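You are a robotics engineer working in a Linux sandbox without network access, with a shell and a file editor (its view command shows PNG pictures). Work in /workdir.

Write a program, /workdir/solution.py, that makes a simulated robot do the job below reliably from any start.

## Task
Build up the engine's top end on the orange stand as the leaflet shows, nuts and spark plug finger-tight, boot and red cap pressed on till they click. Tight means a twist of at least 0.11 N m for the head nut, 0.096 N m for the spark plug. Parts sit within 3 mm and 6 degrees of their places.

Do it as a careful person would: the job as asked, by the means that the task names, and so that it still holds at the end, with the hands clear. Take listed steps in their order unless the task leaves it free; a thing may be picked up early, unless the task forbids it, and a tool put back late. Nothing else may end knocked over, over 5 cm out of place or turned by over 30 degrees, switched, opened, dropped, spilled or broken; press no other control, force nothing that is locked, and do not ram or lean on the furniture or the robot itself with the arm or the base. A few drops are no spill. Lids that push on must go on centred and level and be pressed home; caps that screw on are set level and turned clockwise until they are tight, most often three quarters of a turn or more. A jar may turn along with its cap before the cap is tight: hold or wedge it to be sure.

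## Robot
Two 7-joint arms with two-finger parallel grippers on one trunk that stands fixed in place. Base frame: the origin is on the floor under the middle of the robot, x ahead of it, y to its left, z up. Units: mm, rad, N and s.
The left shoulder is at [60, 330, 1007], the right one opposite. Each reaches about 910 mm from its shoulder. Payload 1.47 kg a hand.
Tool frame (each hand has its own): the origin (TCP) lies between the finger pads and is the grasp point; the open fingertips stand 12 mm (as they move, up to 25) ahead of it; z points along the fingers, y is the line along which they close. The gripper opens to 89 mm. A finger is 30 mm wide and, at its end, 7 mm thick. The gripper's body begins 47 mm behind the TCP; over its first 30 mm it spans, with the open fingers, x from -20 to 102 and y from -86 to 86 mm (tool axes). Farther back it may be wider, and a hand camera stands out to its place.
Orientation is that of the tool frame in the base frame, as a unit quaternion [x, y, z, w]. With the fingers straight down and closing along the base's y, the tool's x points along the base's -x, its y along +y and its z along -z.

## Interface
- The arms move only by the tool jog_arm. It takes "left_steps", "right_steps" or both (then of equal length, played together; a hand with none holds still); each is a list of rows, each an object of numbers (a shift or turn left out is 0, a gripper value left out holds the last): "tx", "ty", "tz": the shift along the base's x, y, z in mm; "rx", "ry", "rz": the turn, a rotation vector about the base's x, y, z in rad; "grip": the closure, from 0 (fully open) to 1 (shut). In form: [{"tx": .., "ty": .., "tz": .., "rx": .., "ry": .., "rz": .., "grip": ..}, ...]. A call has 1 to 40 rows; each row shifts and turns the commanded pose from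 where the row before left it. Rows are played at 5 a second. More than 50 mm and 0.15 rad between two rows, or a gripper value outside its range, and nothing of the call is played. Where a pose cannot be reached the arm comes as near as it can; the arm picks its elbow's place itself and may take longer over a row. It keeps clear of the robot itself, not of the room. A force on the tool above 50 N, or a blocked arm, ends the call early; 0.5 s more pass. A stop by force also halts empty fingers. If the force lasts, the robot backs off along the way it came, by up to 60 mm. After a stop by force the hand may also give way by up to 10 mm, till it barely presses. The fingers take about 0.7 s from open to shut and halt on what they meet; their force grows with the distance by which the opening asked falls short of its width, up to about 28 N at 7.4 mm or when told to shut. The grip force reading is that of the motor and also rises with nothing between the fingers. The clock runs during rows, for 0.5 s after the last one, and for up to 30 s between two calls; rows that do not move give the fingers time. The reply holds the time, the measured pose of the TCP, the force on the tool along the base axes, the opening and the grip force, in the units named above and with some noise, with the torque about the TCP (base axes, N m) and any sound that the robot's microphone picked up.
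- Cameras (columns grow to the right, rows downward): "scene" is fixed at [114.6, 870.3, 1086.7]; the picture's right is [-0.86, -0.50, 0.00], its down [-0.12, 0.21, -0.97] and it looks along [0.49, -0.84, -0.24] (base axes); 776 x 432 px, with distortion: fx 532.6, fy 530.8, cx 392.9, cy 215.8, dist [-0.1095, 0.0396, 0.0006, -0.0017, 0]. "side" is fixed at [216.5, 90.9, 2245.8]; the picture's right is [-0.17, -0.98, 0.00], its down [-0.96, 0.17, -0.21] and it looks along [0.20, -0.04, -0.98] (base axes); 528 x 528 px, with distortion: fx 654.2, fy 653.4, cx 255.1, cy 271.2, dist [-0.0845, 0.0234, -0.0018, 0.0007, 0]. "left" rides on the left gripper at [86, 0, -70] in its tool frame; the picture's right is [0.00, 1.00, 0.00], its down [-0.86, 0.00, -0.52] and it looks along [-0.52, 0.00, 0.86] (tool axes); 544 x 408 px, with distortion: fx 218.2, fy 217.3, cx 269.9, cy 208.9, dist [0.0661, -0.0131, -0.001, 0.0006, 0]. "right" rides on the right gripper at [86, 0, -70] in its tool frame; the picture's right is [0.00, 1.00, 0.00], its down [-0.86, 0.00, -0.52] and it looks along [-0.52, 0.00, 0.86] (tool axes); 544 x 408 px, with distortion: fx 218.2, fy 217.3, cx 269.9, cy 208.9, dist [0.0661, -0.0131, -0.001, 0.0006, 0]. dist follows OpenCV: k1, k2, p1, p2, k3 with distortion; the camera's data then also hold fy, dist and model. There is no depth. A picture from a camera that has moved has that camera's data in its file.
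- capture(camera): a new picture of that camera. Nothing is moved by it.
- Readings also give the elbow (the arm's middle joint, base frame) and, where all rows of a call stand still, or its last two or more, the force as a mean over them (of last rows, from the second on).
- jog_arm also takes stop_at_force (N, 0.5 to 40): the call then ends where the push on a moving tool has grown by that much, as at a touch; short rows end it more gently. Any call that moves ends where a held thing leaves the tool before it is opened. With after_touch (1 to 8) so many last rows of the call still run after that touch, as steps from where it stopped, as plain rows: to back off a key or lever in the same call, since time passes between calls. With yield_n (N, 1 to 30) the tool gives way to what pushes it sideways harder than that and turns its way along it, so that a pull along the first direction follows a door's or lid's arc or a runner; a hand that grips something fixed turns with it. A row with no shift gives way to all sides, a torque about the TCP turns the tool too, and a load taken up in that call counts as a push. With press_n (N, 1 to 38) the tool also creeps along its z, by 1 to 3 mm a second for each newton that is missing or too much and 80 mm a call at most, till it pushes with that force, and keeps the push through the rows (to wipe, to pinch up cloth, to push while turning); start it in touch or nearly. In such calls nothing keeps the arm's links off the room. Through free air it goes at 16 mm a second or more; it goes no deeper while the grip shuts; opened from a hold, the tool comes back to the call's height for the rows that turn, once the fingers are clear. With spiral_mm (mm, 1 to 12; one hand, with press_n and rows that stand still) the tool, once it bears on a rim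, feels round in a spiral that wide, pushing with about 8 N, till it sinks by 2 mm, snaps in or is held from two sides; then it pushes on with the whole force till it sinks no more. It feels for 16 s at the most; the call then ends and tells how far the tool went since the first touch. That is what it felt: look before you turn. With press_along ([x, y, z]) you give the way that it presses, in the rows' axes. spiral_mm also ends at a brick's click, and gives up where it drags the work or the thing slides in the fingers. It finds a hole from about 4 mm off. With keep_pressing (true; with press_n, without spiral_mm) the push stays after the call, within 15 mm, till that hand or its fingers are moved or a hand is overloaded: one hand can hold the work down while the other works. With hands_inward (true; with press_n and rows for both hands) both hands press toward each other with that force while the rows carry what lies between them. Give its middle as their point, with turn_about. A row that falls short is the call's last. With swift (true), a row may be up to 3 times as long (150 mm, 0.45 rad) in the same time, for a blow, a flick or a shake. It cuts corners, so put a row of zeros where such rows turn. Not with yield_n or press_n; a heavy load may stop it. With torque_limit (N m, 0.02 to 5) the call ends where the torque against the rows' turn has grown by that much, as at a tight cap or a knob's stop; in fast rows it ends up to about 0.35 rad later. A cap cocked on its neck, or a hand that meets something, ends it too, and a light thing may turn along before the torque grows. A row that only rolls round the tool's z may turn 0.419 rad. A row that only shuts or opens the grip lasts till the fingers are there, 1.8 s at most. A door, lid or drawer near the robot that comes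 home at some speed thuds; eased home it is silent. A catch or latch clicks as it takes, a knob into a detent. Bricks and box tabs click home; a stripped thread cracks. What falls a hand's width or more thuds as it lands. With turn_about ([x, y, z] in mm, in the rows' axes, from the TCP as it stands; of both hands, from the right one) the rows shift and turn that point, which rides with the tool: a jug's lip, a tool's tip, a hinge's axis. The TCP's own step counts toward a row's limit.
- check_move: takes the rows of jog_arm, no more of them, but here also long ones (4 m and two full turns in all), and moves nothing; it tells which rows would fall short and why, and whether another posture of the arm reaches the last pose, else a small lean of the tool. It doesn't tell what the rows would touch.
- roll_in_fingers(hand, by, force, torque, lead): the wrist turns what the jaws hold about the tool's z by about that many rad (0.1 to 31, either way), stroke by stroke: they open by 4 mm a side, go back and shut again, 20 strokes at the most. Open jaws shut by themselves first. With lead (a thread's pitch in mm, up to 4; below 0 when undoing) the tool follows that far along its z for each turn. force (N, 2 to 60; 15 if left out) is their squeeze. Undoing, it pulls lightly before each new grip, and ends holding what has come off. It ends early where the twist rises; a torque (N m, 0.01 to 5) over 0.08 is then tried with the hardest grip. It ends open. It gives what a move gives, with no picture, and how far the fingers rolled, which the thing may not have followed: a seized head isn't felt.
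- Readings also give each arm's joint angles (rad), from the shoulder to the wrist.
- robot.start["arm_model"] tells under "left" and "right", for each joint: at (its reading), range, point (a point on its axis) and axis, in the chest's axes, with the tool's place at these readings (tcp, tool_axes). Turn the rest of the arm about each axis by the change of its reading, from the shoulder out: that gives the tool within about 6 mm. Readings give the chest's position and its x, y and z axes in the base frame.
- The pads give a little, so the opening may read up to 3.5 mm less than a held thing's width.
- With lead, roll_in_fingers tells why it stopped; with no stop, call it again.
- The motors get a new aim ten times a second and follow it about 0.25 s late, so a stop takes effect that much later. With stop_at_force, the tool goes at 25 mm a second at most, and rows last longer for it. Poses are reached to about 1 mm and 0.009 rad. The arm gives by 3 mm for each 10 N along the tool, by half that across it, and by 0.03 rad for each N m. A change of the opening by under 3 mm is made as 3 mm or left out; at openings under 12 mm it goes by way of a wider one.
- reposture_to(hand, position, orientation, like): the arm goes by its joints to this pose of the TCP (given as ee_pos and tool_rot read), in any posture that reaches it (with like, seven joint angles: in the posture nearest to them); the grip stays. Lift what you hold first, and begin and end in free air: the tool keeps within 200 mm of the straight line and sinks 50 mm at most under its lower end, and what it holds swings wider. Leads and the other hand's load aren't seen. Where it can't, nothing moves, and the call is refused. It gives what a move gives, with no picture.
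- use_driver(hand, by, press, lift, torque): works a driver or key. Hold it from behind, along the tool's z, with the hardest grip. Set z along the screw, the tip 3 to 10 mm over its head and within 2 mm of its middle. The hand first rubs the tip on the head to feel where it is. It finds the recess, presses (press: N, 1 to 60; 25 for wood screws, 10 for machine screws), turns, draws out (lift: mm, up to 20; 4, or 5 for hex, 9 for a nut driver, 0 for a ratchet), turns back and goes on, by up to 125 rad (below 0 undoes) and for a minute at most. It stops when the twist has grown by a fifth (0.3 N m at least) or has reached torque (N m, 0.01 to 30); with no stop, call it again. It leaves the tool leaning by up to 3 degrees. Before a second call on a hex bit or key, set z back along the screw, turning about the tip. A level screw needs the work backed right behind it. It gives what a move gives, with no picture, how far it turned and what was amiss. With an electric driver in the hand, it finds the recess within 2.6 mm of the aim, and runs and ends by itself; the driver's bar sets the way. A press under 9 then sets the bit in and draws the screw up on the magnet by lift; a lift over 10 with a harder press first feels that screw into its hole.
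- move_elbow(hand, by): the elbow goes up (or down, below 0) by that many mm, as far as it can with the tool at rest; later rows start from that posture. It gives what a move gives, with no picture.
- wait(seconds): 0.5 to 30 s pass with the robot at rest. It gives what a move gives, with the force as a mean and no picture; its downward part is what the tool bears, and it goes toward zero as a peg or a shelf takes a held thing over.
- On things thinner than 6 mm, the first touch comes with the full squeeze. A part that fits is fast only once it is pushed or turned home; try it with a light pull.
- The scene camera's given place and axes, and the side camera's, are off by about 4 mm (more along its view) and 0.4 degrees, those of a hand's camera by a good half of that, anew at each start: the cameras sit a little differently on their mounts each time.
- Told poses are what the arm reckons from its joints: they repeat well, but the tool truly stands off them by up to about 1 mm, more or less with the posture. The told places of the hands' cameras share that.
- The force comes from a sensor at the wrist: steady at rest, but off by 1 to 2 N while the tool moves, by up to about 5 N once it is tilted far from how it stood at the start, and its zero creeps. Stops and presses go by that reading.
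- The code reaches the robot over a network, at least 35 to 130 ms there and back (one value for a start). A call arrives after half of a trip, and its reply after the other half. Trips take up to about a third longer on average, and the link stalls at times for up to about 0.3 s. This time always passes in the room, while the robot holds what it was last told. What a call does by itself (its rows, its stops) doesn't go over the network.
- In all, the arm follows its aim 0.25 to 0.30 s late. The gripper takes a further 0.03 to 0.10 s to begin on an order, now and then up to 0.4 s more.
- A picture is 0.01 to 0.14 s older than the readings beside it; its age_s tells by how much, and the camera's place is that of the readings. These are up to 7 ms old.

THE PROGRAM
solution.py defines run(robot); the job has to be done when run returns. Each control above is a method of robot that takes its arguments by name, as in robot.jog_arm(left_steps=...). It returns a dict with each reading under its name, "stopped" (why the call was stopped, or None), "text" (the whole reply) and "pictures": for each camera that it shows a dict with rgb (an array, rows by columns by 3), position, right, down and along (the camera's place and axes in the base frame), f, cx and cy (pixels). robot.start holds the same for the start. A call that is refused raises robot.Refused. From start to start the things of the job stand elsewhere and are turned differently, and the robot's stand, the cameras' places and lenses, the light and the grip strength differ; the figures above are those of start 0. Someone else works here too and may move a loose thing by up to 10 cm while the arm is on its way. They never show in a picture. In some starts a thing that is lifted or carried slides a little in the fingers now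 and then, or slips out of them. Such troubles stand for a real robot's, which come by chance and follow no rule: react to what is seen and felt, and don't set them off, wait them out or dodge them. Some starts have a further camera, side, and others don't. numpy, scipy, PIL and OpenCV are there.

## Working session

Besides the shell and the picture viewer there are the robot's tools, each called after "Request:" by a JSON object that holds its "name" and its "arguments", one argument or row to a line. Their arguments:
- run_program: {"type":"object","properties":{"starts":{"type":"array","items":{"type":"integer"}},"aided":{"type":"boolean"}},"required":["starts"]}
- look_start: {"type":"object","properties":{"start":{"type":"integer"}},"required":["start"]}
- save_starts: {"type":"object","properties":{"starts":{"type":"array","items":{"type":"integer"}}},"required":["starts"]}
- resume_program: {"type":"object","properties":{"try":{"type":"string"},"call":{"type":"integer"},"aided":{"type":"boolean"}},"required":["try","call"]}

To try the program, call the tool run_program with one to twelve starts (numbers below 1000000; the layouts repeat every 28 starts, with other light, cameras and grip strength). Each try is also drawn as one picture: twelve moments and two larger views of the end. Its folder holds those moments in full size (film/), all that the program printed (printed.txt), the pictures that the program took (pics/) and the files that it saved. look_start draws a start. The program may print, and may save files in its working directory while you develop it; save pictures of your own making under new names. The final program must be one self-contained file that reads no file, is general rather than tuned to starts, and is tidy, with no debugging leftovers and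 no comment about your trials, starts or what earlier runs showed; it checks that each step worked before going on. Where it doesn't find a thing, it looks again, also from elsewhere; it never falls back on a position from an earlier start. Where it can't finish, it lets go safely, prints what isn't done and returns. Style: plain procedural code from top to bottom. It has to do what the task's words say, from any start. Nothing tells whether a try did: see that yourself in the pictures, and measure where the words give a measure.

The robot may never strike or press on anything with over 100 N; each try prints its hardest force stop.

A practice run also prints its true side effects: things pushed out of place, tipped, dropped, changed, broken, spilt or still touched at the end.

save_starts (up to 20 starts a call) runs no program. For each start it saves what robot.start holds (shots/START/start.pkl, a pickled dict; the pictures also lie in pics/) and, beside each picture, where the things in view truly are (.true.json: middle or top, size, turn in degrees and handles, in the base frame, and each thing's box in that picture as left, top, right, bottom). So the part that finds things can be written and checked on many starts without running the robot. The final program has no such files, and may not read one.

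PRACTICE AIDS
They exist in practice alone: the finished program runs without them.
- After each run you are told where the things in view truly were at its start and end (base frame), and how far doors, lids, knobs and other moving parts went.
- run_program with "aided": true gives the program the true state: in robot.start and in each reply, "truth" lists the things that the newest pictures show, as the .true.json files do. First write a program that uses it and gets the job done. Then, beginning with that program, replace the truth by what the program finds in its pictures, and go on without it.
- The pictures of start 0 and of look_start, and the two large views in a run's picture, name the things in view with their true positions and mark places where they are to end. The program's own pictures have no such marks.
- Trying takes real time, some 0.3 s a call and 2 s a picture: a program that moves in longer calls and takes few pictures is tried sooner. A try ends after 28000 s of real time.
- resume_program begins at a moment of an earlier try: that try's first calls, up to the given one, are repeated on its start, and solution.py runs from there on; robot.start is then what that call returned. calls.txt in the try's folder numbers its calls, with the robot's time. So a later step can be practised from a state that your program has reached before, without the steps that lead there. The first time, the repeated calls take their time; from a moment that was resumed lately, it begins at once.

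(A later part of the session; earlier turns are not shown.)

```bash
cd /workdir; cat src/i_steps.py
```

```text
# ---------------------------------------------------------------- handling the parts

def approach(job, plan, goal):
    """Brings the hand over a part, looking at it from nearer each time. Returns the plan as it then stands."""
    item, height = plan["item"], 60
    for _ in range(6):
        hand, pose, opening = plan["hand"], plan["pose"], plan["opening"]
        if height > 30:
            travel(job, hand, clear_over(job, hand, shifted(pose, UP * height), opening, 15), opening, [pose])
        else:
            above = shifted(pose, UP * height)
            move(job, hand, frame(np.r_[above[:2, 3], tool_pose(job, hand)[2, 3]], above[:3, :3]), 0.7)
            if feel_down(job, hand, tool_pose(job, hand)[2, 3] - above[2, 3], 5):
                move(job, hand, shifted(tool_pose(job, hand), UP * 20))
        look_again(job, hand, item)
        plan = best_plan(job, item, goal, [hand], pose) or best_plan(job, item, goal)
        if plan is None:
            raise Missed(f"the {item['kind']} can't be taken as it lies")
        near = (plan["hand"] == hand and apart(plan["pose"][:3, :3], pose[:3, :3]) < 18
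                and np.linalg.norm((plan["pose"] - pose)[:2, 3]) < 16)
        if near and height < 60:
            return plan
        height = 24 if near else 60
    raise Missed(f"the {item['kind']} can't be made out")


def pick(job, plan, goal):
    """Takes a part and lifts it."""
    plan = approach(job, plan, goal)
    hand, item, pose, width = plan["hand"], plan["item"], plan["pose"], plan["width"]
    way = unit(UP - pose[2, 1] * pose[:3, 1])
    item.update(views=[], tries=item.get("tries", 0) + 1)
    if abs(opening_of(job, hand) - plan["opening"]) > 2:
        play(job, hand, [closure(plan["opening"])])
    thin = GRIPS[item["kind"]][0]["thin"]
    settle(job, hand, shifted(pose, 22 * way), 0.5 if thin else 0.9)
    touched = feel_down(job, hand, (tool_pose(job, hand) - pose)[:3, 3] @ way + 4 * plan["touching"], 4, way)
    if touched and height_of(job, hand) - pose[2, 3] > 3 + fingertip(opening_of(job, hand)) - fingertip(width):
        move(job, hand, shifted(pose, 40 * way), 0.4)
        raise Missed(f"the fingers met something beside the {item['kind']}")
    if thin and not touched:
        settle(job, hand, pose, 0.6, (1, 1, 1))
    taken = tool_pose(job, hand)
    hold = frame((np.linalg.inv(taken) @ pose)[:3, 3] * [1, 0, 1]) @ np.linalg.inv(pose) @ levelled(item)
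    asked = width - 5 if plan["touching"] else width - 7 if width > 80 else 0
    play(job, hand, [row(-2.5 * way), row()] * bool(touched and plan["touching"]) + [closure(asked)])
    least = 8 if item.get("rough") else max(asked + 2.5, width - (11 if item["kind"] in CLICKING else 7))
    if not least < opening_of(job, hand) < width + 3:
        play(job, hand, [closure(plan["opening"])] + [row(10 * way)] * 4)
        raise Missed(f"the fingers didn't get hold of the {item['kind']}")
    job["parts"] = [other for other in job["parts"] if other is not item]
    job["load"] = dict(thing(item["kind"], hold), hand=hand, width=width, asked=asked, rested=item["pose"],
                       taken=taken, tries=item["tries"])
    play(job, hand, [row(8 * way)] * 2 + [row(15 * UP)] * 2)


def release_pose(job, goal):
    """The tool's best pose for bringing its load to one of the goal's targets."""
    load = job["load"]
    pose = best_release(job, free_space(job, everything(job)), load["hand"], np.linalg.inv(load["pose"])[None],
                        np.array([load["width"]]), np.zeros(1), goal, slack=2)[2]
    if pose is None:
        raise Missed(f"the {load['kind']} can't be put down as it is held")
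    return pose


def let_go(job, rise):
    """Opens the fingers a little and lifts them off the load. Returns where that was let go."""
    load, job["load"] = job["load"], None
    hand = load["hand"]
    pose = tool_pose(job, hand) @ load["pose"]
    count = int(rise // 12) + 1
    play(job, hand, [closure(load["width"] + 7), row(), row(4 * UP)] + [row(rise / count * UP)] * count)
    return pose


def lay_down(job, goal=None):
    """Lays the load down at a goal. With none, it goes back where it was taken, unless that was on the engine."""
    load = job["load"]
    if goal is None and load["rested"][2, 3] < job["bench"] + 40:
        pose = load["taken"]
    else:
        pose = release_pose(job, goal or goal_aside(job, dict(load, pose=load["rested"])))
    travel(job, load["hand"], shifted(pose, 25 * UP), onward=[pose])
    settle(job, load["hand"], shifted(pose, 20 * UP), 0.9)
    feel_down(job, load["hand"], 21, 3)
    target = pose @ load["pose"]
    let_go(job, 35)
    job["parts"].append(dict(thing(load["kind"], target), views=[], tries=0 if goal else load["tries"]))


def set_aside(job, item, onward=None):
    """Moves a part to where it is out of the way and easy to take."""
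    plan, goal = plan_aside(job, item, onward)
    if plan is None:
        return False
    pick(job, plan, goal)
    lay_down(job, goal)
    return True


def drag(job, item):
    """Drags a part under the fingertips to where it can be taken. False if there is no such way."""
    plan = plan_drag(job, item)
    if plan is None:
        return False
    hand, opening, pose, target = plan
    travel(job, hand, clear_over(job, hand, shifted(pose, 50 * UP), opening, 15), opening, [pose])
    planned = dict(item)
    look_again(job, hand, item)
    if np.linalg.norm(middle_of(item) - middle_of(planned)) > 4:
        return True
    settle(job, hand, shifted(pose, middle_of(item) - middle_of(planned) + 15 * UP), 0.9)
    feel_down(job, hand, 19, 3)
    way = [dragged(planned, target, share) @ tool_pose(job, hand) for share in np.linspace(0, 1, 5)]
    play(job, hand, rows_along(way, 0.15), press_n=6, press_along=[0, 0, -1])
    play(job, hand, [row(5 * UP)] + [row(15 * UP)] * 3)
    item.update(pose=target, views=[], tries=0, reviewed=False)
    look_again(job, hand, item)
    return True


def line_up(job, task):
    """Brings the load just over its place, by sight. Returns the tool's pose at the seat and where to let go."""
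    load, over = job["load"], UP * (task["entry"] + 8)
    hand, pose = load["hand"], release_pose(job, goal_of(job, task))
    for attempt in range(5):
        travel(job, hand, shifted(pose, over), onward=[pose])
        view = look(job, hand)
        sight_load(job, view)
        if (pose @ load["pose"])[2, 2] < 0 and task["kind"] != "dowel":
            raise Missed(f"the {task['kind']} is upside down")
        if not sight_engine(job, [view], task["seat"][:3, 3] + UP * task["entry"]) and attempt == 0:
            find_engine_again(job)
            pose = release_pose(job, goal_of(job, task))
            continue
        poses = alike(task["kind"], job["engine"]["pose"] @ task["seat"], 1) @ np.linalg.inv(load["pose"])
        before, pose = pose, poses[apart(poses[:, :3, :3], pose[:3, :3]).argmin()]
        space = free_space(job, everything(job))
        drop = -headroom(space, pose[None], min(load["width"] + 6, OPEN), load["width"], slack=2)[0][0]
        if drop > task["drop"] + 4:
            pose = release_pose(job, goal_of(job, task))
        elif np.linalg.norm((pose - before)[:3, 3]) < 5 + attempt and apart(pose[:3, :3], before[:3, :3]) < 4 + attempt:
            settle(job, hand, shifted(pose, over - 2 * UP))
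            return pose, float(np.clip(drop, 0, task["drop"]))
    raise Missed(f"the {task['kind']} can't be lined up")


def feel_round(job, hand, press):
    """Feels for the hole under the load and pushes it in. Returns the reply."""
    return call(job, "jog_arm", **{hand + "_steps": [row()] * 3}, press_n=press, spiral_mm=3, press_along=[0, 0, -1])


def lower(job, task, seat_z, drop):
    """Lowers the load toward its seat, feeling round where it bears on a rim. Tells whether it got there."""
    hand, kind = job["load"]["hand"], task["kind"]
    loose = kind in ("dowel", "washer") or drop > 8.2
    level = seat_z + (drop if loose else min(drop, 5))
    for _ in range(8):
        before = height_of(job, hand)
        feel_down(job, hand, before - (level if loose else seat_z - 3), 2 if kind == "washer" else 4)
        if height_of(job, hand) < level + 2:
            return True
        if before - height_of(job, hand) < 1.5:
            before = height_of(job, hand)
            in_hole = task["press"] and feel_round(job, hand, task["press"])["stopped"]
            sunk = before - height_of(job, hand)
            if height_of(job, hand) < level + (4 if in_hole and sunk < 1 else 2):
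                return True
            if sunk < 1:
                return False
    return False


def push_on(job, task, seat_z):
    """Pushes the held cap or boot onto its place. Tells whether it is on, clicked home or not."""
    hand = job["load"]["hand"]
    job["clicked"] = False
    feel_down(job, hand, height_of(job, hand) - seat_z - 1, 4)
    for press in (task["press"], 35):
        if not job["clicked"]:
            feel_round(job, hand, press)
    return job["clicked"] or height_of(job, hand) < seat_z + 5


def press_home(job, task):
    """Presses the cap or the boot with the shut fingers till it clicks."""
    hand = job["turner"]
    top = carry(job["engine"]["pose"] @ task["seat"], UP * 2 * MODELS[task["kind"]]["middle"][2])
    pose = frame(top + UP * (fingertip(4) + 15), turn("z", bearing(top - job["shoulders"][hand])) @ DOWN)
    travel(job, hand, pose, 4)
    feel_down(job, hand, 17, 4)
    play(job, hand, [row()] * 8, press_n=35)
    move(job, hand, shifted(pose, 10 * UP), 0.4)
    if not job["clicked"]:
        print(f"the {task['kind']} was pressed, but no click was heard")


def rub_home(job, task, pose):
    """Rubs a gasket that hangs on a dowel from its pose down into its place, under the fingertips."""
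    hand, seat = job["turner"], job["engine"]["pose"] @ task["seat"]
    poses = alike(task["kind"], seat) @ frame(UP * (task["entry"] + fingertip(76) + 10), DOWN)
    over = poses[np.abs(twist(job["shoulders"][hand], poses)).argmin()]
    travel(job, hand, over, 76)
    settle(job, hand, over)
    feel_down(job, hand, task["entry"] + 10, 4)
    way = [dragged(thing(task["kind"], pose), seat, share) @ tool_pose(job, hand) for share in (0, 1)]
    play(job, hand, [row()] * 3 + rows_along(way, 0.05) + [row()] * 3, press_n=5, press_along=[0, 0, -1])
    for _ in range(2):
        if height_of(job, hand) > seat[2, 3] + GASKET + fingertip(76) + 2:
            feel_round(job, hand, task["press"])
    move(job, hand, over, 0.4)


def put(job, task):
    """Brings the load into its place on the engine and lets go of it."""
    hand = job["load"]["hand"]
    for _ in range(3):
        pose, drop = line_up(job, task)
        if push_on(job, task, pose[2, 3]) if task["kind"] in CLICKING else lower(job, task, pose[2, 3], drop):
            let_go(job, min(pose[2, 3] + task["entry"] + 35 - height_of(job, hand), 70))
            return
        now = tool_pose(job, hand)
        move(job, hand, shifted(now, UP * (pose[2, 3] + task["entry"] + 8 - now[2, 3])), 0.3)
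    raise Missed(f"the {task['kind']} doesn't go into its place")


def check_seat(job, hand, task, seat, rolls=(None, -60, 60)):
    """Looks whether a part sits at a seat (a pose in the engine's frame); else it is a loose part again.

    It looks with the tool rolled so far from facing outward; for None, from where the hand is.
    """
    kind, engine, views, found = task["kind"], job["engine"], [], None
    shape = with_part(engine["model"], kind, seat)
    for roll in rolls:
        if roll is not None:
            place = (engine["pose"] @ seat)[:3, 3]
            over = frame(place, turn("z", bearing(place - job["shoulders"][hand]) + roll) @ DOWN)
            over[2, 3] = job["bench"] + max(STUD_TOP, seat[2, 3] + 2 * MODELS[kind]["middle"][2]) + 35
            travel(job, hand, clear_over(job, hand, over, opening_of(job, hand), 15))
        view = look(job, hand)
        sight_engine(job, [view], seat[:3, 3], shape)
        views.append(in_frame(view, engine["pose"]))
        found = seen_at(job, kind, seat, views)
        if found and np.linalg.norm((found["pose"] - seat)[:3, 3]) < 2.5 and found["pose"][2, 2] > 0.994:
            return
        on_studs = found and np.linalg.norm((found["pose"] - seat)[:2, 3]) < 3
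        if on_studs and kind == "washer":
            return  # the nut takes it down
        if on_studs and kind.endswith("gasket") and roll != rolls[-1]:
            rub_home(job, task, engine["pose"] @ found["pose"])
            views = []
    if found:
        job["parts"].append(dict(found, pose=engine["pose"] @ found["pose"], views=[]))
    raise Missed(f"the {kind} isn't seen in its place")


def stroke(job, hand, opening):
    """Takes a new grip and turns clockwise. Returns the angle (rad) and the twist (N m); None if nothing is there."""
    back = 2.65 - (1 if hand == "left" else -1) * job["now"][hand + "_joint angles"][6]
    count = int(abs(back) // 0.415) + 1
    play(job, hand, [closure(opening)] + [row(spin=UP * back / count)] * count + [row(), closure(0)])
    if opening_of(job, hand) < 9:
        return None
    start, twists = job["now"][hand + "_joint angles"][6], [0.0]
    if play(job, hand, [row(spin=UP * -0.415)] * 13, torque_limit=0.12):
        for count in (3, 1, 1, 1, 1):
            play(job, hand, [row(spin=UP * -0.05)] * count)
            twists.append(job["now"][hand + "_moment"][2])
            if twists[-1] > 0.18:
                break
    return abs(job["now"][hand + "_joint angles"][6] - start), max(twists)


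def screw_down(job, task):
    """Turns a nut or the plug clockwise with the fingers, stroke by stroke, until it is tight."""
    kind, hand, engine = task["kind"], job["turner"], job["engine"]
    opening, tips = 23 if kind == "nut" else 27, job["bench"] + HEAD_FOOT + HEAD + 4.2
    top = task["seat"] @ frame(UP * (2 * MODELS[kind]["middle"][2] + 6 + fingertip(opening)))
    rotation = turn("z", bearing((engine["pose"] @ top)[:3, 3] - job["shoulders"][hand]) + 40) @ DOWN
    for _ in range(3):
        hover = frame((engine["pose"] @ top)[:3, 3], rotation)
        travel(job, hand, hover, opening)
        if not sight_engine(job, [look(job, hand)], task["seat"][:3, 3], with_part(engine["model"], kind, task["seat"])):
            find_engine_again(job)
        elif np.linalg.norm((engine["pose"] @ top - hover)[:3, 3]) < 6:
            break
    hover = frame((engine["pose"] @ top)[:3, 3], rotation)
    settle(job, hand, hover)
    feel_down(job, hand, height_of(job, hand) - fingertip(opening) - tips, 4)
    turned, twisted = 0.0, 0.0
    while turned < 65 and twisted < 0.14 and height_of(job, hand) < tips + fingertip(opening) + 5:
        result = stroke(job, hand, opening)
        if result is None:
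            break
        turned, twisted = turned + max(result[0], 2), result[1]
    count = int((hover[2, 3] - tips - 20) // 10) + 1
    play(job, hand, [closure(opening), row()] + [row(10 * UP)] * count)
    if twisted < 0.14:
        check_seat(job, hand, task, task["seat"])
        job["parts"].append(dict(thing(kind, engine["pose"] @ task["seat"]), views=[]))
        raise Missed(f"the {kind} doesn't take the thread")
    if turned < 25:
        check_seat(job, hand, task, task["tight"])


def choose(job, task):
    """The plan for the easiest of the parts that a step could use, or None."""
    goal, plans = goal_of(job, task), []
    usable = [item for item in job["parts"]
              if item["kind"] == task["kind"] and item.get("tries", 0) < 3 and not item.get("rough")]
    for item in sorted(usable, key=lambda item: -item["score"]):
        plans += [plan for plan in [best_plan(job, item, goal)] if plan]
        if plans and plans[-1]["cost"] < 3:
            break
    return min(plans, key=lambda plan: plan["cost"] + plan["item"].get("tries", 0), default=None)


def make_room(job, task):
    """Does something about parts that can't be fitted as they lie. False if there is nothing to be done.

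    It lays one of them aside, looks at one from near, lays a neighbour aside, takes one roughly or drags one away.
    """
    stuck = [item for item in job["parts"] if item["kind"] == task["kind"]]
    if any(set_aside(job, item, goal_of(job, task)) for item in stuck if item.get("tries", 0) < 4):
        return True
    for item in stuck:
        if not item.get("reviewed"):
            item["reviewed"] = True
            hand = min(HANDS, key=lambda hand: np.linalg.norm(job["shoulders"][hand] - middle_of(item)))
            stand_over(job, hand, middle_of(item) + (-25, 0, 150))
            look_again(job, hand, item)
            return True
    for item in stuck:
        for other in neighbours(job["parts"], middle_of(item), 75):
            in_way = other["kind"] not in (item["kind"], "washer") and not can_take(job, item, everything(job, item))
            if in_way and can_take(job, item, [one for one in everything(job, item) if one is not other]):
                if set_aside(job, other):
                    return True
    for item in stuck:
        item["tries"] = 0
        if item["kind"] in LYING_RADIUS and not item.get("rough"):
            item["rough"] = True
            return True
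    return any(drag(job, item) for item in stuck if middle_of(item)[2] < job["bench"] + 40)


def install(job, task, plan):
    """Takes a part, puts it in its place and makes it fast. One that slips out over its place may fall into it."""
    pick(job, plan, goal_of(job, task))
    hand, job["clicked"] = job["load"]["hand"], False
    try:
        put(job, task)
    except Missed as reason:
        away = (tool_pose(job, hand) - job["engine"]["pose"] @ task["seat"])[:2, 3]
        if job["load"] or np.linalg.norm(away) > 60:
            raise
        print(f"{reason} over its place")
        check_seat(job, hand, task, task["seat"], (0, -60, 60))
    if task["kind"] in CLICKING and not job["clicked"]:
        hand = job["turner"]
        press_home(job, task)
    if task["kind"] in ("nut", "plug"):
        screw_down(job, task)
    else:
        check_seat(job, hand, task, task["seat"])
    job["engine"]["model"] = with_part(job["engine"]["model"], task["kind"], task["tight"])


def do_step(job, task):
    """Fits one part, trying again where a try goes wrong."""
    dead_ends = 0
    for attempt in range(24):
        try:
            if job["load"]:
                lay_down(job)
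            if attempt in (9, 17) or not any(item["kind"] == task["kind"] for item in job["parts"]):
                search(job)
            if not any(item["kind"] == task["kind"] for item in job["parts"]):
                raise Failed(f"no {task['kind']} can be found")
            plan = choose(job, task)
            if plan:
                install(job, task, plan)
                return
            if not make_room(job, task):
                dead_ends += 1
                if dead_ends > 3:
                    break
                search(job)
        except Missed as reason:
            print(f"{reason}; trying again")
    raise Failed(f"the {task['kind']} couldn't be fitted")


def slide_stand(job, shift):
    """Draws the stand nearer by the engine's piston."""
    engine, options = job["engine"], []
    for hand, angle, (lean, z) in itertools.product(HANDS, range(0, 360, 90), ((0, 118), (10, 120), (20, 130))):
        pose = engine["pose"] @ frame(UP * z, turn("z", angle) @ turn("y", -lean) @ DOWN)
        options.append((awkwardness(job, hand, pose[None], 198 - z)[0] + lean / 15, hand, pose, 198 - z))
    _, hand, pose, over = min(options, key=lambda option: option[0])
    travel(job, hand, shifted(pose, UP * over), 62)
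    before = engine["pose"]
    if not sight_engine(job, [look(job, hand)], (0, 0, 117)):
        find_engine_again(job)
        return
    pose = engine["pose"] @ np.linalg.inv(before) @ pose
    settle(job, hand, shifted(pose, UP * over))
    feel_down(job, hand, over, 6)
    play(job, hand, [closure(0)])
    start = tool_pose(job, hand)
    if start[2, 3] < pose[2, 3] + 6 and 42 < opening_of(job, hand) < 52:
        move(job, hand, shifted(start, shift + 4 * unit(shift)), 0.2)
        engine["pose"] = shifted(engine["pose"], (tool_pose(job, hand) - start)[:3, 3] * LEVEL)
        move(job, hand, shifted(tool_pose(job, hand), -3 * unit(shift)))
    play(job, hand, [closure(62), row()] + [row(UP * over / 6)] * 6)
    sight_engine(job, [look(job, hand)])


def in_the_way(job, shift):
    """The parts that the stand would run into, or that would lie too near the built engine to be taken."""
    engine, shape = job["engine"], job["engine"]["model"]
    for task in STEPS:
        shape = with_part(shape, task["kind"], task["tight"])
    built = thing("engine", shifted(engine["pose"], shift), shape)
    return [item for item in neighbours(job["parts"], built["pose"][:3, 3], 150 + np.linalg.norm(shift))
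            if shift.any() and highest_within(free_space(job, [item]), swept_plate(engine, shift)) > job["bench"] + 1
            or is_round(item["kind"]) and not can_take(job, item, job["boards"] + [built])]


def bring_in_reach(job):
    """Makes sure that one hand can stand straight over every stud, as it must to turn the nuts."""
    for _ in range(8):
        job["turner"], shift = best_slide(job)
        shift *= np.linalg.norm(shift) >= 8
        try:
            if any(set_aside(job, item) for item in in_the_way(job, shift)):
                continue
            if not shift.any():
                return
            slide_stand(job, shift)
        except Missed as reason:
            print(f"{reason}; trying again")
            if job["load"]:
                lay_down(job)


def order_washers(job):
    """Lets the studs that are farthest from the washers have the first choice among them."""
    places = [middle_of(item) for item in job["parts"] if item["kind"] == "washer"]
    steps = [index for index, task in enumerate(job["to do"]) if task["kind"] == "washer"]
    job["to do"][steps[0]:steps[-1] + 1] = sorted(
        (job["to do"][index] for index in steps),
        key=lambda task: -sum(np.linalg.norm((job["engine"]["pose"] @ task["seat"])[:3, 3] - place) for place in places))


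def finish(job):
    """Lays down what is still held and takes both hands clear."""
    try:
        if job["load"]:
            lay_down(job)
        for hand in HANDS:
            park(job, hand)
    except (Missed, job["robot"].Refused) as reason:
        print(f"the hands can't be taken clear: {reason}")


def run(robot):
    chest = np.array(robot.start["chest position"], float)
    job = {"robot": robot, "now": dict(robot.start), "load": None, "clicked": False, "cameras": {}, "to do": list(STEPS),
           "shoulders": {"left": chest + (60, 330, 0), "right": chest + (60, -330, 0)},
           "banned": {hand: [] for hand in HANDS}, "mistakes": [],
           "offsets": np.array([(60, 60, 40), (-50, -70, 60), (0, 110, 90)]),
           "bench": chest[2] - 267, "low": np.array([0.0, -700.0]), "high": np.array([1000.0, 700.0]),
           "engine": None, "boards": [], "clutter": [], "parts": []}
    try:
        survey(job)
        bring_in_reach(job)
        order_washers(job)
        while job["to do"]:
            do_step(job, job["to do"][0])
            print(f"fitted: {job['to do'].pop(0)['kind']}")
    except (Failed, Missed, robot.Refused) as reason:
        print(f"stopped: {reason}")
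        print("not done: " + ", ".join(task["kind"] for task in job["to do"]))
    finish(job)
```

```bash
cd /workdir; cat src/d_find.py; cat dev/hooks.py; cat tmp/lg; cat tmp/mkres.py; cat dev/t_flush.py
```

```text
# ---------------------------------------------------------------- finding things

# kind: how many, the shade of its patch in a picture, that patch's height, and its least and greatest length
WANTED = {
    "barrel": (1, "bright grey", 69, 65, 125),
    "head": (1, "grey", 28, 75, 135),
    "base gasket": (1, "green", 16, 60, 115),
    "head gasket": (1, "copper", 14, 60, 115),
    "cap": (1, "red", 16, 22, 55),
    "boot": (1, "black", 16, 18, 70),
    "nut": (4, "brass", 12, 12, 65),
    "plug": (1, "grey", 15, 15, 80),
    "washer": (4, "copper", 18, 10, 26),
    "dowel": (4, "grey", 18, 7, 32),
}
SHIFTS = np.array(list(itertools.product(range(-9, 10), range(-9, 10), [0])), float)
LEAST_SCORE = 0.25
SYMMETRY = {"barrel": 360, "head": 180, "base gasket": 90, "head gasket": 90}  # the other parts are round
LYING_RADIUS = {"boot": 9.75, "nut": 6.5, "plug": 8.0, "dowel": 6.0}


def thing(kind, pose, shape=None, score=1.0):
    return {"kind": kind, "pose": pose, "model": shape or MODELS[kind], "score": score}


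def middle_of(item):
    return carry(item["pose"], item["model"]["middle"])


def footprint(view, items, grow=0):
    """The pixels that these things cover."""
    mask = np.zeros(view["size"][::-1], np.uint8)
    for item in items:
        for body in item["model"]["solids"]:
            corners = carry(item["pose"], body["corners"])
            if ((corners - view["eye"][:3, 3]) @ view["eye"][:3, 2]).min() > 5:
                spots = np.clip(pixels(view, corners), -2000, 2000)
                cv2.fillConvexPoly(mask, cv2.convexHull(np.round(spots).astype(np.int32)), 1)
    return cv2.dilate(mask, np.ones((2 * grow + 1, 2 * grow + 1), np.uint8)) > 0


def on_level(view, spots, z):
    """Where the rays through these pixels meet a level plane."""
    lens = np.array([[view["focal"][0], 0, view["centre"][0]], [0, view["focal"][1], view["centre"][1]], [0, 0, 1]])
    flat = cv2.undistortPoints(spots.reshape(-1, 1, 2).astype(float), lens, np.array(view["dist"], float))[:, 0]
    rays = np.c_[flat, np.ones(len(flat))] @ view["eye"][:3, :3].T
    eye = view["eye"][:3, 3]
    return eye + rays * ((z - eye[2]) / np.minimum(rays[:, 2], -0.05))[:, None]


def patches(view, shade, z, known, closing=1):
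    """The patches of a shade that no known thing explains: middle, length, width and direction on a level."""
    mask = view["shades"][shade] > 50
    mask &= ~footprint(view, view["own"] + known, 1)
    mask[-30:] = False
    mask = cv2.morphologyEx(mask.astype(np.uint8), cv2.MORPH_CLOSE, np.ones((closing, closing), np.uint8))
    mask = cv2.morphologyEx(mask, cv2.MORPH_OPEN, np.ones((3, 3), np.uint8))
    found = []
    for contour in cv2.findContours(mask, cv2.RETR_EXTERNAL, cv2.CHAIN_APPROX_NONE)[0]:
        (x, y), (length, width), angle = cv2.minAreaRect(on_level(view, contour, z)[:, :2].astype(np.float32))
        if width > length:
            length, width, angle = width, length, angle + 90
        place = np.array([x, y, z])
        found.append({"place": place, "length": length, "width": width, "angle": angle,
                      "range": np.linalg.norm(place - view["eye"][:3, 3]), "view": view})
    return found


def on_plate(world, places):
    """Whether places are over the stand's plate."""
    local = carry(np.linalg.inv(world["engine"]["pose"]), places)
    return (np.abs(local[..., 0]) < 75) & (np.abs(local[..., 1] + 15) < 77)


def ground(world, place):
    """The height of the stand's plate, the board or the bench under a place."""
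    on_board = any((np.abs(carry(np.linalg.inv(board["pose"]), place)[:2]) < 150).all() for board in world["boards"])
    return world["bench"] + max(BOARD * on_board, PLATE * on_plate(world, place))


def standing(place, z, angle=0.0):
    return frame([place[0], place[1], z], turn("z", angle))


def lying(kind, place, z, angle, pitch=0.0):
    rotation = turn("z", angle) @ turn("y", 90 - pitch) @ turn("z", 30)
    return frame(np.r_[place[:2], z + LYING_RADIUS[kind]] - rotation @ MODELS[kind]["middle"], rotation)


def leaning(kind, place, bench):
    """The poses of a round part that has slid half off a board."""
    rotations = [turn("z", angle) @ turn("y", 33) for angle in range(0, 360, 45)]
    return [frame(np.r_[place[:2], bench + 14] - rotation @ MODELS[kind]["middle"], rotation) for rotation in rotations]


def on_edge(place, floor):
    """The poses of a washer that leans on something."""
    return [frame(np.r_[place[:2], floor + 7], turn("z", angle) @ turn("y", 55)) for angle in range(0, 360, 60)]


@functools.lru_cache(None)
def underside(kind):
    """Points on the underside of a flat part, round its hollow middle."""
    planes = MODELS[kind]["solids"][0]["planes"]
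    points = np.array(list(itertools.product(range(-48, 49, 2), range(-48, 49, 2), [0.5])))
    return points[(points @ planes[:, :3].T + planes[:, 3] < 0).all(1) & (np.hypot(*points.T[:2]) > 26)]


def settled(world, kind, pose):
    """The pose of a flat part, tipped and lowered till it rests on the boards and their holders."""
    level, points = standing(pose[:3, 3], 0, bearing(pose[:3, 0])), underside(kind)
    cells = np.clip(np.rint(carry(level, points)[:, :2]), world["low"], world["high"] - 1) - world["low"]
    heights = np.maximum(world["floor"][tuple(cells.astype(int).T)],
                         world["bench"] + PLATE * on_plate(world, carry(level, points)))
    z, *slope = linprog([1, 0, 0], -np.c_[np.ones(len(points)), points[:, :2]], -heights, bounds=(None, None)).x
    return level @ frame(UP * z, Rotation.from_rotvec([slope[1], -slope[0], 0]).as_matrix())


def guesses(world, kind, patch):
    """The poses that a patch could stand for, each with how far off it may be."""
    place, angle = patch["place"], patch["angle"]
    floor = ground(world, place)
    floors = sorted({floor, *(ground(world, place + 20 * heading(way)) for way in range(0, 360, 45))})
    by_an_edge = len(floors) > 1
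    upright, loose = [8, 8, 1.5, 0.5, 0.5, 1], [8, 8, 3, 12, 12, 15]
    if kind in ("barrel", "head"):
        poses = [standing(place, floor, angle + turned) for turned in range(0, SYMMETRY[kind], 90)]
        poses += [pose for pose in (settled(world, kind, pose) for pose in poses) if pose[2, 2] < 0.998]
        return [(pose, [10, 10, 3, 5, 5, 10]) for pose in poses]
    if kind.endswith("gasket"):
        return [(standing(place, place[2], angle), [10, 10, 6, 8, 8, 10])]
    if kind == "washer":
        steep = [(pose, [6, 6, 1.5, 25, 25, 25]) for pose in on_edge(place, floor) if patch["length"] > 1.3 * patch["width"]]
        return [(standing(place, floor + lift), [6, 6, 1.5, 3, 3, 1]) for lift in (8, 0)] + steep
    result = [(standing(place, z), upright) for z in floors]
    if kind == "cap":
        return result + [(pose, loose) for pose in leaning(kind, place, world["bench"]) if by_an_edge]
    if kind == "dowel":
        return result + [(lying(kind, place, floor, angle + turned), loose)
                         for turned in (0, 45, 90, 135) if patch["width"] > 7]
    spare = abs(patch["length"] - 2 * MODELS[kind]["middle"][2]) / 2
    rests = [(z, 0) for z in floors] + [(world["bench"] + 5, pitch) for pitch in (-25, 25) if by_an_edge]
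    for along, (z, pitch), turned in itertools.product((0,) if spare < 6 else (-spare, 0, spare), rests, (0, 180)):
        result.append((lying(kind, place + along * heading(angle), z, angle + turned, pitch), loose))
    return result


def views_of(views, place, most=4):
    """The nearest views that have this place in their picture."""
    place = np.asarray(place, float)[None]
    seeing = [view for view in views
              if in_picture(view, pixels(view, place))[0] and not hidden(view, place, view["own"])[0]]
    return sorted(seeing, key=lambda view: np.linalg.norm(view["eye"][:3, 3] - place))[:most]


def neighbours(items, place, within=170):
    return [item for item in items if np.linalg.norm((middle_of(item) - place)[:2]) < within]


def bore_sign(view, pose):
    """From -1 to 1, whether a nut's open end shows its dark bore; 0 if that end faces away."""
    if pose[:3, 2] @ unit(view["eye"][:3, 3] - pose[:3, 3]) > -0.1:
        return 0.0
    ring, bore = (sample(view["shades"]["log light"],
                         pixels(view, carry(pose, [circle(radius, z, sides=12) for z in (-1, 0, 1)])))
                  for radius in (5.3, 1.8))
    return float(np.clip(4 * (np.percentile(ring, 40, axis=1) - bore.mean(1)).max() - 1, -1, 1))


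def odds(world, kind, pose, views):
    """What speaks for or against a pose of a loose part, apart from its edges."""
    middle = carry(pose, MODELS[kind]["middle"])
    heights = [middle[2] - ground(world, middle + 2 * heading(way)) for way in range(0, 360, 90)]
    if max(heights) < 0.3:
        return -1.0
    if kind in ("nut", "plug", "boot") and abs(pose[2, 2]) > 0.8:
        return -0.15 * (max(heights) < DECK)
    floating = kind in LYING_RADIUS and abs(pose[2, 2]) < 0.02 and min(heights) > LYING_RADIUS[kind] + 4
    return (0.15 * np.mean([bore_sign(view, pose) for view in views]) if kind == "nut" else 0.0) - 0.1 * floating


def detect(world, kind, views, known, count):
    """Up to so many things of a kind in the views, the surest first."""
    _, shade, height, shortest, longest = WANTED[kind]
    masked = known + (holders(world) if kind in ("dowel", "plug") else [])
    seeds = [patch for view in views
             for patch in patches(view, shade, world["bench"] + height, masked, 5 if shortest > 50 else 1)
             if shortest < patch["length"] < longest and patch["range"] < 430]
    found, tried = [], []
    for patch in sorted(seeds, key=lambda patch: patch["range"]):
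        place = patch["place"]
        if sum(np.linalg.norm(place - other) < 10 for other in tried) >= 2:
            continue
        if any(np.linalg.norm((middle_of(item) - place)[:2]) < 9 and item["score"] > 0.7 for item in found):
            continue
        tried.append(place)
        seeing, near = views_of(views, place, 3) or [patch["view"]], neighbours(known, place)
        for guess, spread in guesses(world, kind, patch):
            spans = (6, 5, 4, 3, 2, 2)
            if kind in ("dowel", "plug"):
                match = likeness(MODELS[kind], guess, seeing, near, SHIFTS) - 0.005 * np.linalg.norm(SHIFTS, axis=1)
                guess, spans = shifted(guess, SHIFTS[match.argmax()]), spans[3:]
            pose, score, in_sight = fit(MODELS[kind], guess, seeing, spread, near, spans)
            if in_sight > 0.3:
                found.append(dict(thing(kind, pose, score=score), rank=score + odds(world, kind, pose, seeing)))
    kept = []
    for item in sorted(found, key=lambda item: -item["rank"]):
        alone = all(np.linalg.norm(middle_of(item) - middle_of(other)) > 11 for other in kept)
        if alone and len(kept) < count and item["score"] > LEAST_SCORE:
            kept.append(item)
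    return kept


def top_map(views, shade, z, low, high, known):
    """A shade on a level plane, 1 mm a cell, as most of the views that see each cell have it."""
    grid = np.dstack(np.meshgrid(np.arange(low[0], high[0], 4.0), np.arange(low[1], high[1], 4.0), [z], indexing="ij"))
    size = (4 * grid.shape[1], 4 * grid.shape[0])
    total, weight = np.zeros(size[::-1], np.float32), np.zeros(size[::-1], np.float32)
    for view in views:
        spots = cv2.resize(pixels(view, grid + [1.5, 1.5, 0]).astype(np.float32), size)
        free = ~footprint(view, view["own"] + known, 1)
        seen = in_picture(view, spots) * sample(free * np.uint8(100), spots)
        total += seen * sample(view["shades"][shade], spots)
        weight += seen
    return total / np.maximum(weight, 0.5), weight > 0.5


def find_engine(shape, views, bench, low, high):
    """The engine's pose and its score, from the orange plate that shows round it."""
    orange = np.max([top_map([view], "warm", bench + PLATE, low, high, [])[0] for view in views], axis=0)[::4, ::4]
    cells = np.dstack(np.meshgrid(*[np.arange(-140, 141, 4.0)] * 2, [0], indexing="ij"))
    matches = []
    for angle in range(0, 360, 5):
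        x, y, _ = np.moveaxis(cells @ turn("z", angle), 2, 0)
        inside = (np.abs(x) < 75) & (np.abs(y + 15) < 77)
        covered = ((np.abs(x) < 50) & (np.abs(y) < 43)) | ((np.abs(x) < 24) & (y < 0))
        template = np.where(inside & ~covered, 1, -1 * ((np.abs(x) < 95) & (np.abs(y + 15) < 97)))
        match = cv2.filter2D(orange, -1, template.astype(np.float32), borderType=cv2.BORDER_CONSTANT)
        matches.append((match.max(), angle, low + 4 * np.array(np.unravel_index(match.argmax(), match.shape))))
    plate = rim(oblong(-74.5, 74.5, -91.5, 61.5, PLATE), "warm", PLATE)
    shape = dict(shape, edges=shape["edges"] + [plate])
    fits = [fit(shape, frame(np.r_[place, bench], turn("z", angle)), views, [10, 10, 3, 0.1, 0.1, 6],
                spans=(10, 8, 6, 4, 3, 2, 2))[:2]
            for _, angle, place in sorted(matches, key=lambda match: -match[0])[:8]]
    return max(fits, key=lambda result: result[1])


def find_boards(views, engine, low, high):
    """The two parts boards."""
    bench = engine["pose"][2, 3]
    wood, _ = top_map(views, "wood", bench + BOARD, low, high, [engine])
    mask = cv2.morphologyEx((wood > 0.5).astype(np.uint8), cv2.MORPH_OPEN, np.ones((9, 9), np.uint8))
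    boards = []
    for contour in cv2.findContours(mask, cv2.RETR_EXTERNAL, cv2.CHAIN_APPROX_NONE)[0]:
        place, sides, angle = cv2.minAreaRect((contour[:, 0, ::-1] + low).astype(np.float32))
        if not 250 < min(sides) <= max(sides) < 360:
            continue
        seeing = views_of(views, np.r_[place, bench], 5) or views
        pose = fit(dict(BOARDS[0], edges=BOARDS[0]["edges"][:1]), standing(place, bench, angle), seeing,
                   [15, 15, 0.3, 0.05, 0.05, 4], [engine], (14, 8, 4, 2))[0]
        ways = [(shape, pose @ frame(rotation=turn("z", turned))) for shape in BOARDS for turned in range(0, 360, 90)]
        shape, pose = max(ways, key=lambda way: likeness(*way, seeing, [engine])[0])
        pose, score, _ = fit(shape, pose, seeing, [2, 2, 0.3, 0.05, 0.05, 1], [engine], (3, 2))
        boards.append(thing("board", standing(pose[:3, 3], bench, bearing(pose[:3, 0])), shape, score))
    return sorted(boards, key=lambda board: -board["score"])[:2]


def holders(world):
    """The white pins and sockets on the boards, which could be taken for small parts."""
    return [thing("holders", board["pose"], model(board["model"]["solids"][3:])) for board in world["boards"]]


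def find_clutter(world, views, known):
    """Blocks round what else is on the bench: low ones for coloured things, a slope for the leaflet."""
    low, high, bench = world["low"], world["high"], world["bench"]
    clutter = []
    for shade, closing in (("brass", 9), ("white", 31)):
        mask = (top_map(views, shade, bench + 5, low, high, known)[0] > 0.5).astype(np.uint8)
        mask = cv2.morphologyEx(cv2.erode(mask, np.ones((3, 3))), cv2.MORPH_CLOSE, np.ones((closing, closing)))
        for contour in cv2.findContours(mask, cv2.RETR_EXTERNAL, cv2.CHAIN_APPROX_SIMPLE)[0]:
            base = np.c_[contour[:, 0, ::-1] + low, np.full(len(contour), bench)]
            if cv2.contourArea(contour) < 1500:
                continue
            if shade == "brass":
                clutter.append(thing("rag", np.eye(4), model([solid(base, base + 60 * UP)])))
            elif base[:, 0].min() > world["engine"]["pose"][0, 3] + 90 and np.ptp(base[:, 1]) > 120:
                clutter.append(thing("leaflet", np.eye(4), model([solid(base, base + [60, 0, 270])])))
    return clutter


# ======== DEV ========
import pickle as _pk, time as _time, traceback as _tb
np.set_printoptions(precision=1, suppress=True, linewidth=220)
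_LOG = open('log.txt', 'a', buffering=1); _S = {'n': 0, 'depth': 0, 'looks': 0, 'truth': {}, 'T0': _time.time()}
_NAMES = {'barrel': 'cylinder barrel', 'head': 'cylinder head', 'nut': 'head nut', 'washer': 'copper washer', 'dowel': 'hollow dowel', 'plug': 'spark plug', 'boot': 'plug boot', 'cap': 'filler cap', 'engine': 'crankcase'}
def _log(*a): print(' ' * _S['depth'], *a, file=_LOG)
_print = print
def print(*a, **k):
    if not k: _print('##', *a, file=_LOG)
    if k or not a[0].startswith('fitted'): _print(*a, **k)
def _slim(x):
    if isinstance(x, dict): return {k: _slim(v) for k, v in x.items() if k not in ('robot', 'pictures', 'views', 'arm_model', 'shades')} if 'solids' not in x else x
    if isinstance(x, list): return [_slim(v) for v in x]
    return x
def _true(kind, place):
    c = [t for t in _S['truth'].get('now', []) if t['name'] == _NAMES.get(kind, kind)]
    if not c: return ''
    t = min(c, key=lambda t: np.linalg.norm(t['centre'] - place)); return 'T%s y%d t%d' % (np.array(t['centre']), t['yaw'], t['tilt'])
def _pose(p): return '%s az%.1f tilt%.1f' % (p[:3, 3], bearing(p[:3, 2] if abs(p[2, 2]) < .8 else p[:3, 0]), np.degrees(np.arccos(np.clip(p[2, 2], -1, 1))))
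_call = call
def call(job, control, **a):
    r = _call(job, control, **a); _S['job'] = job
    if 'truth' in r: _S['truth']['now'] = r['truth']
    h = a.get('hand') or a.get('camera') or ('left' if 'left_steps' in a else 'right'); n = job['now']
    if control != 'capture':
        x = ' | '.join(l for l in r['text'].split('\n') if not l.startswith(('left_', 'right_', 'time', 'chest', 'left joints', 'right joints', 'truth'))).split('; the commanded')[0]
        p = tool_pose(job, h)
        _log('.%.0f %s %s%d' % (n['time'], h[0], control[0], len(a.get(h + '_steps', ''))), p[:3, 3], 'ln%.0f tw%.0f' % (np.degrees(np.arccos(np.clip(-p[2, 2], -1, 1))), twist(job['shoulders'][h], p)), 'F', n[h + '_ft_force'], 'Mz', n[h + '_moment'][2], 'op', n[h + '_opening'], 'J', np.array(n[h + '_joint angles'][4:]), x.replace('the force on the tool changed by as much as was asked', 'FORCE')[:200])
    return r
_snapshot = snapshot
def snapshot(job, hand):
    s = _snapshot(job, hand); _S['looks'] += 1
    st = _tb.extract_stack(); why = [f.name for f in st if f.name in ('sweep', 'find_stand', 'look_again', 'line_up', 'check_seat', 'slide_stand', 'screw_down')]
    pic = dict(s['picture'], rgb=cv2.imencode('.png', s['picture']['rgb'])[1])
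    _pk.dump(dict(shot=dict(s, picture=pic), job=_slim(job), why=why, truth=_S['truth'].get('now'), item=_slim(_S.get('item'))), open('look%03d.pkl' % _S['looks'], 'wb'))
    _log('look', _S['looks'], why[-1:])
    return s
def _wrap(name, before=None, after=None):
    f = globals()[name]
    def g(*a, **k):
        if before: before(*a, **k)
        _S['depth'] += 1
        try: r = f(*a, **k)
        finally: _S['depth'] -= 1
        if after: after(r, *a, **k)
        return r
    globals()[name] = g
_fit = fit
def fit(*a, **k):
    r = _fit(*a, **k); _S.setdefault('fits', []).append(r); del _S['fits'][:-4]; return r
def _parts(job):
    for it in job['parts']: _log('  ', it['kind'], '%.2f' % it['score'], middle_of(it), _pose(it['pose']).split('] ')[1])
_wrap('survey', None, lambda r, job: (_log('SURVEY', _pose(job['engine']['pose']), job['now']['time']), _parts(job), _pk.dump(_slim(job), open('world.pkl', 'wb'))))
_wrap('search', lambda job, v=(): _log('search', {k: lacking(job, k) for k in WANTED if lacking(job, k)}))
_wrap('do_step', lambda job, t: (_log('STEP', len(STEPS) - len(job['to do']), t['kind'], 't', job['now']['time'], 'real %.0f' % (_time.time() - _S['T0'])), _pk.dump(_slim(job), open('step%02d.pkl' % (len(STEPS) - len(job['to do'])), 'wb'))))
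_wrap('look_again', lambda job, h, it: (_S.update(item=it), _S.update(was=middle_of(it))), lambda r, job, h, it: _log('again', it['kind'], '%.2f' % it['score'], middle_of(it), _pose(it['pose']).split('] ')[1], 'd', middle_of(it) - _S['was'], _true(it['kind'], middle_of(it))))
_wrap('best_plan', None, lambda r, job, it, *a: _log('plan', it['kind'], r and '%s c%.1f %s op%.0f w%.0f' % (r['hand'], r['cost'], r['pose'][:3, 3], r['opening'], r['width'])))
_wrap('sight_load', lambda job, v: _S.update(was=job['load']['pose']), lambda r, job, v: _log('load', '/'.join('%.2f' % f[1] for f in _S['fits'][-3:]), 'd', carry(job['load']['pose'], job['load']['model']['middle']) - carry(_S['was'], job['load']['model']['middle']), 'a%.1f' % apart(job['load']['pose'][:3, :3], _S['was'][:3, :3]), carry(tool_pose(job, job['load']['hand']) @ job['load']['pose'], job['load']['model']['middle']), _true(job['load']['kind'], tool_pose(job, job['load']['hand'])[:3, 3])))
_wrap('sight_engine', None, lambda r, job, *a: _log('engine %.2f %.2f' % _S['fits'][-1][1:], _pose(job['engine']['pose']), 'raw', _pose(_S['fits'][-1][0])))
_wrap('seen_at', None, lambda r, job, k, seat, v: _log('seen', k, ['%.2f/%.2f' % f[1:] for f in _S['fits'][-2:]], r and '%s %s' % ((r['pose'] - seat)[:3, 3], _pose(r['pose']).split('] ')[1]), _true(k, (job['engine']['pose'] @ seat)[:3, 3])))
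_wrap('lower', lambda job, t, z, d: _log('lower to %.1f drop %.1f' % (z, d)), lambda r, *a: _log('lowered', r))
_wrap('push_on', lambda job, t, z: _log('lower to %.1f' % z), lambda r, *a: _log('lowered', r))
_wrap('falls_short', None, lambda r, job, h, p: r and _log('SHORT', job['robot'].check_move(**{h + '_steps': rows_along(p, 3.0)[:40]})['text'][:230], _pose(p[-1])))
_wrap('feel_board', None, lambda r, job: _log('board error %.1f' % r, job['bench']))
_wrap('stroke', None, lambda r, *a: _log('stroke', r and np.array(r) * [1, 100]))
for _n in ('untangle', 'make_room', 'set_aside', 'slide_stand', 'screw_down', 'lay_down', 'press_home', 'drag', 'rub_home'): _wrap(_n, lambda *a, _n=_n: _log(_n.upper()))
#!/bin/bash
# lg RUN [from-pattern] [to-pattern]: compact log
sed -n "/${2:-SURVEY}/,/${3:-ZZZZ}/p" /workdir/runs/$1/log.txt | awk '/^ *lower to/{L=1} /^ *lowered/{L=0} /^ *look [0-9]/{k=$2;next} /^    [a-z ]+ [01]\.[0-9][0-9] \[/{next} /^ *\.[0-9]/{if(!L && $0!~/stopped|heard/)next} /^ *plan/{if($0!~/None/)next} /^ *engine/{if($2>0.55)next} /^ *(again|load|seen)/{$1="#"k" "$1} {print}' | sed -E 's/ J \[[^]]*\]//; s/ +/ /g; s/stopped in row ([0-9]+) \((left|right) hand\)/@\1/; s/the (left|right) tool went since the first touch:/went/; s/it sank and bears again, or is held from two sides/SANK/; s/\[ /[/g; s/ \]/]/g' | cut -c1-${W:-170}
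"""mkres RUN PKL 'python body' [RUN PKL body ...] -> dev/resume.py (states embedded); prints the call to resume from"""
import sys,pickle,base64,zlib
A=sys.argv[1:];out='\n_RES = {}\n'
for run,pk,body in zip(A[::3],A[1::3],A[2::3]):
    d=pickle.load(open('/workdir/runs/%s/%s.pkl'%(run,pk),'rb'));job=d.get('job',d);t=job['now']['time']
    C=[l.split() for l in open('/workdir/runs/%s/calls.txt'%run)];c=[l for l in C if float(l[1])<=t+0.01 and l[3]!='check_move'][-1]
    out+='_RES[%r] = (%r, %r)\n'%(float(c[1]),base64.b64encode(zlib.compress(pickle.dumps(job))).decode(),body);print(run,'call',c,t)
open('/workdir/dev/resume.py','w').write(out+'''
def run(robot):
    import base64, zlib
    state, body = _RES[min(_RES, key=lambda t: abs(t - robot.start['time']))]
    job = _pk.loads(zlib.decompress(base64.b64decode(state)))
    job['robot'] = robot; job['now'].update(robot.start)
    for k in job['parts']: k['model'] = MODELS[k['kind']]; k['views'] = []
    for b in job['boards']: b['pose'] = standing(b['pose'][:3, 3], job['bench'], bearing(b['pose'][:3, 0]))
    task = job['to do'][0]
    try: exec(body, globals(), dict(job=job, task=task))
    except (Failed, Missed) as e: print('ended: %s' % e)
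''')
def bring_in_reach(job):
    for kind in ('washer', 'base gasket', 'head gasket'):
        item = next(i for i in job['parts'] if i['kind'] == kind)
        for k in range(4 if kind == 'washer' else 3):
            try:
                places = free_places(job, everything(job, item), 55 if 'gask' in kind else 15, 45)
                goal = {"targets": np.array([frame(p, turn('z', a)) for p in places for a in range(0, 360, 30)]), "entry": 30, "drop": 4.0, "drop cost": 0.3}
                plan = best_plan(job, item, goal)
                if not plan: print('no plan', kind); break
                pick(job, plan, goal); w = job['load']['width']; lay_down(job, goal)
                item = job['parts'][-1]; print('moved', kind, w)
            except Missed as e: print(kind, e)
    raise Failed('test')
def finish(job): pass
```

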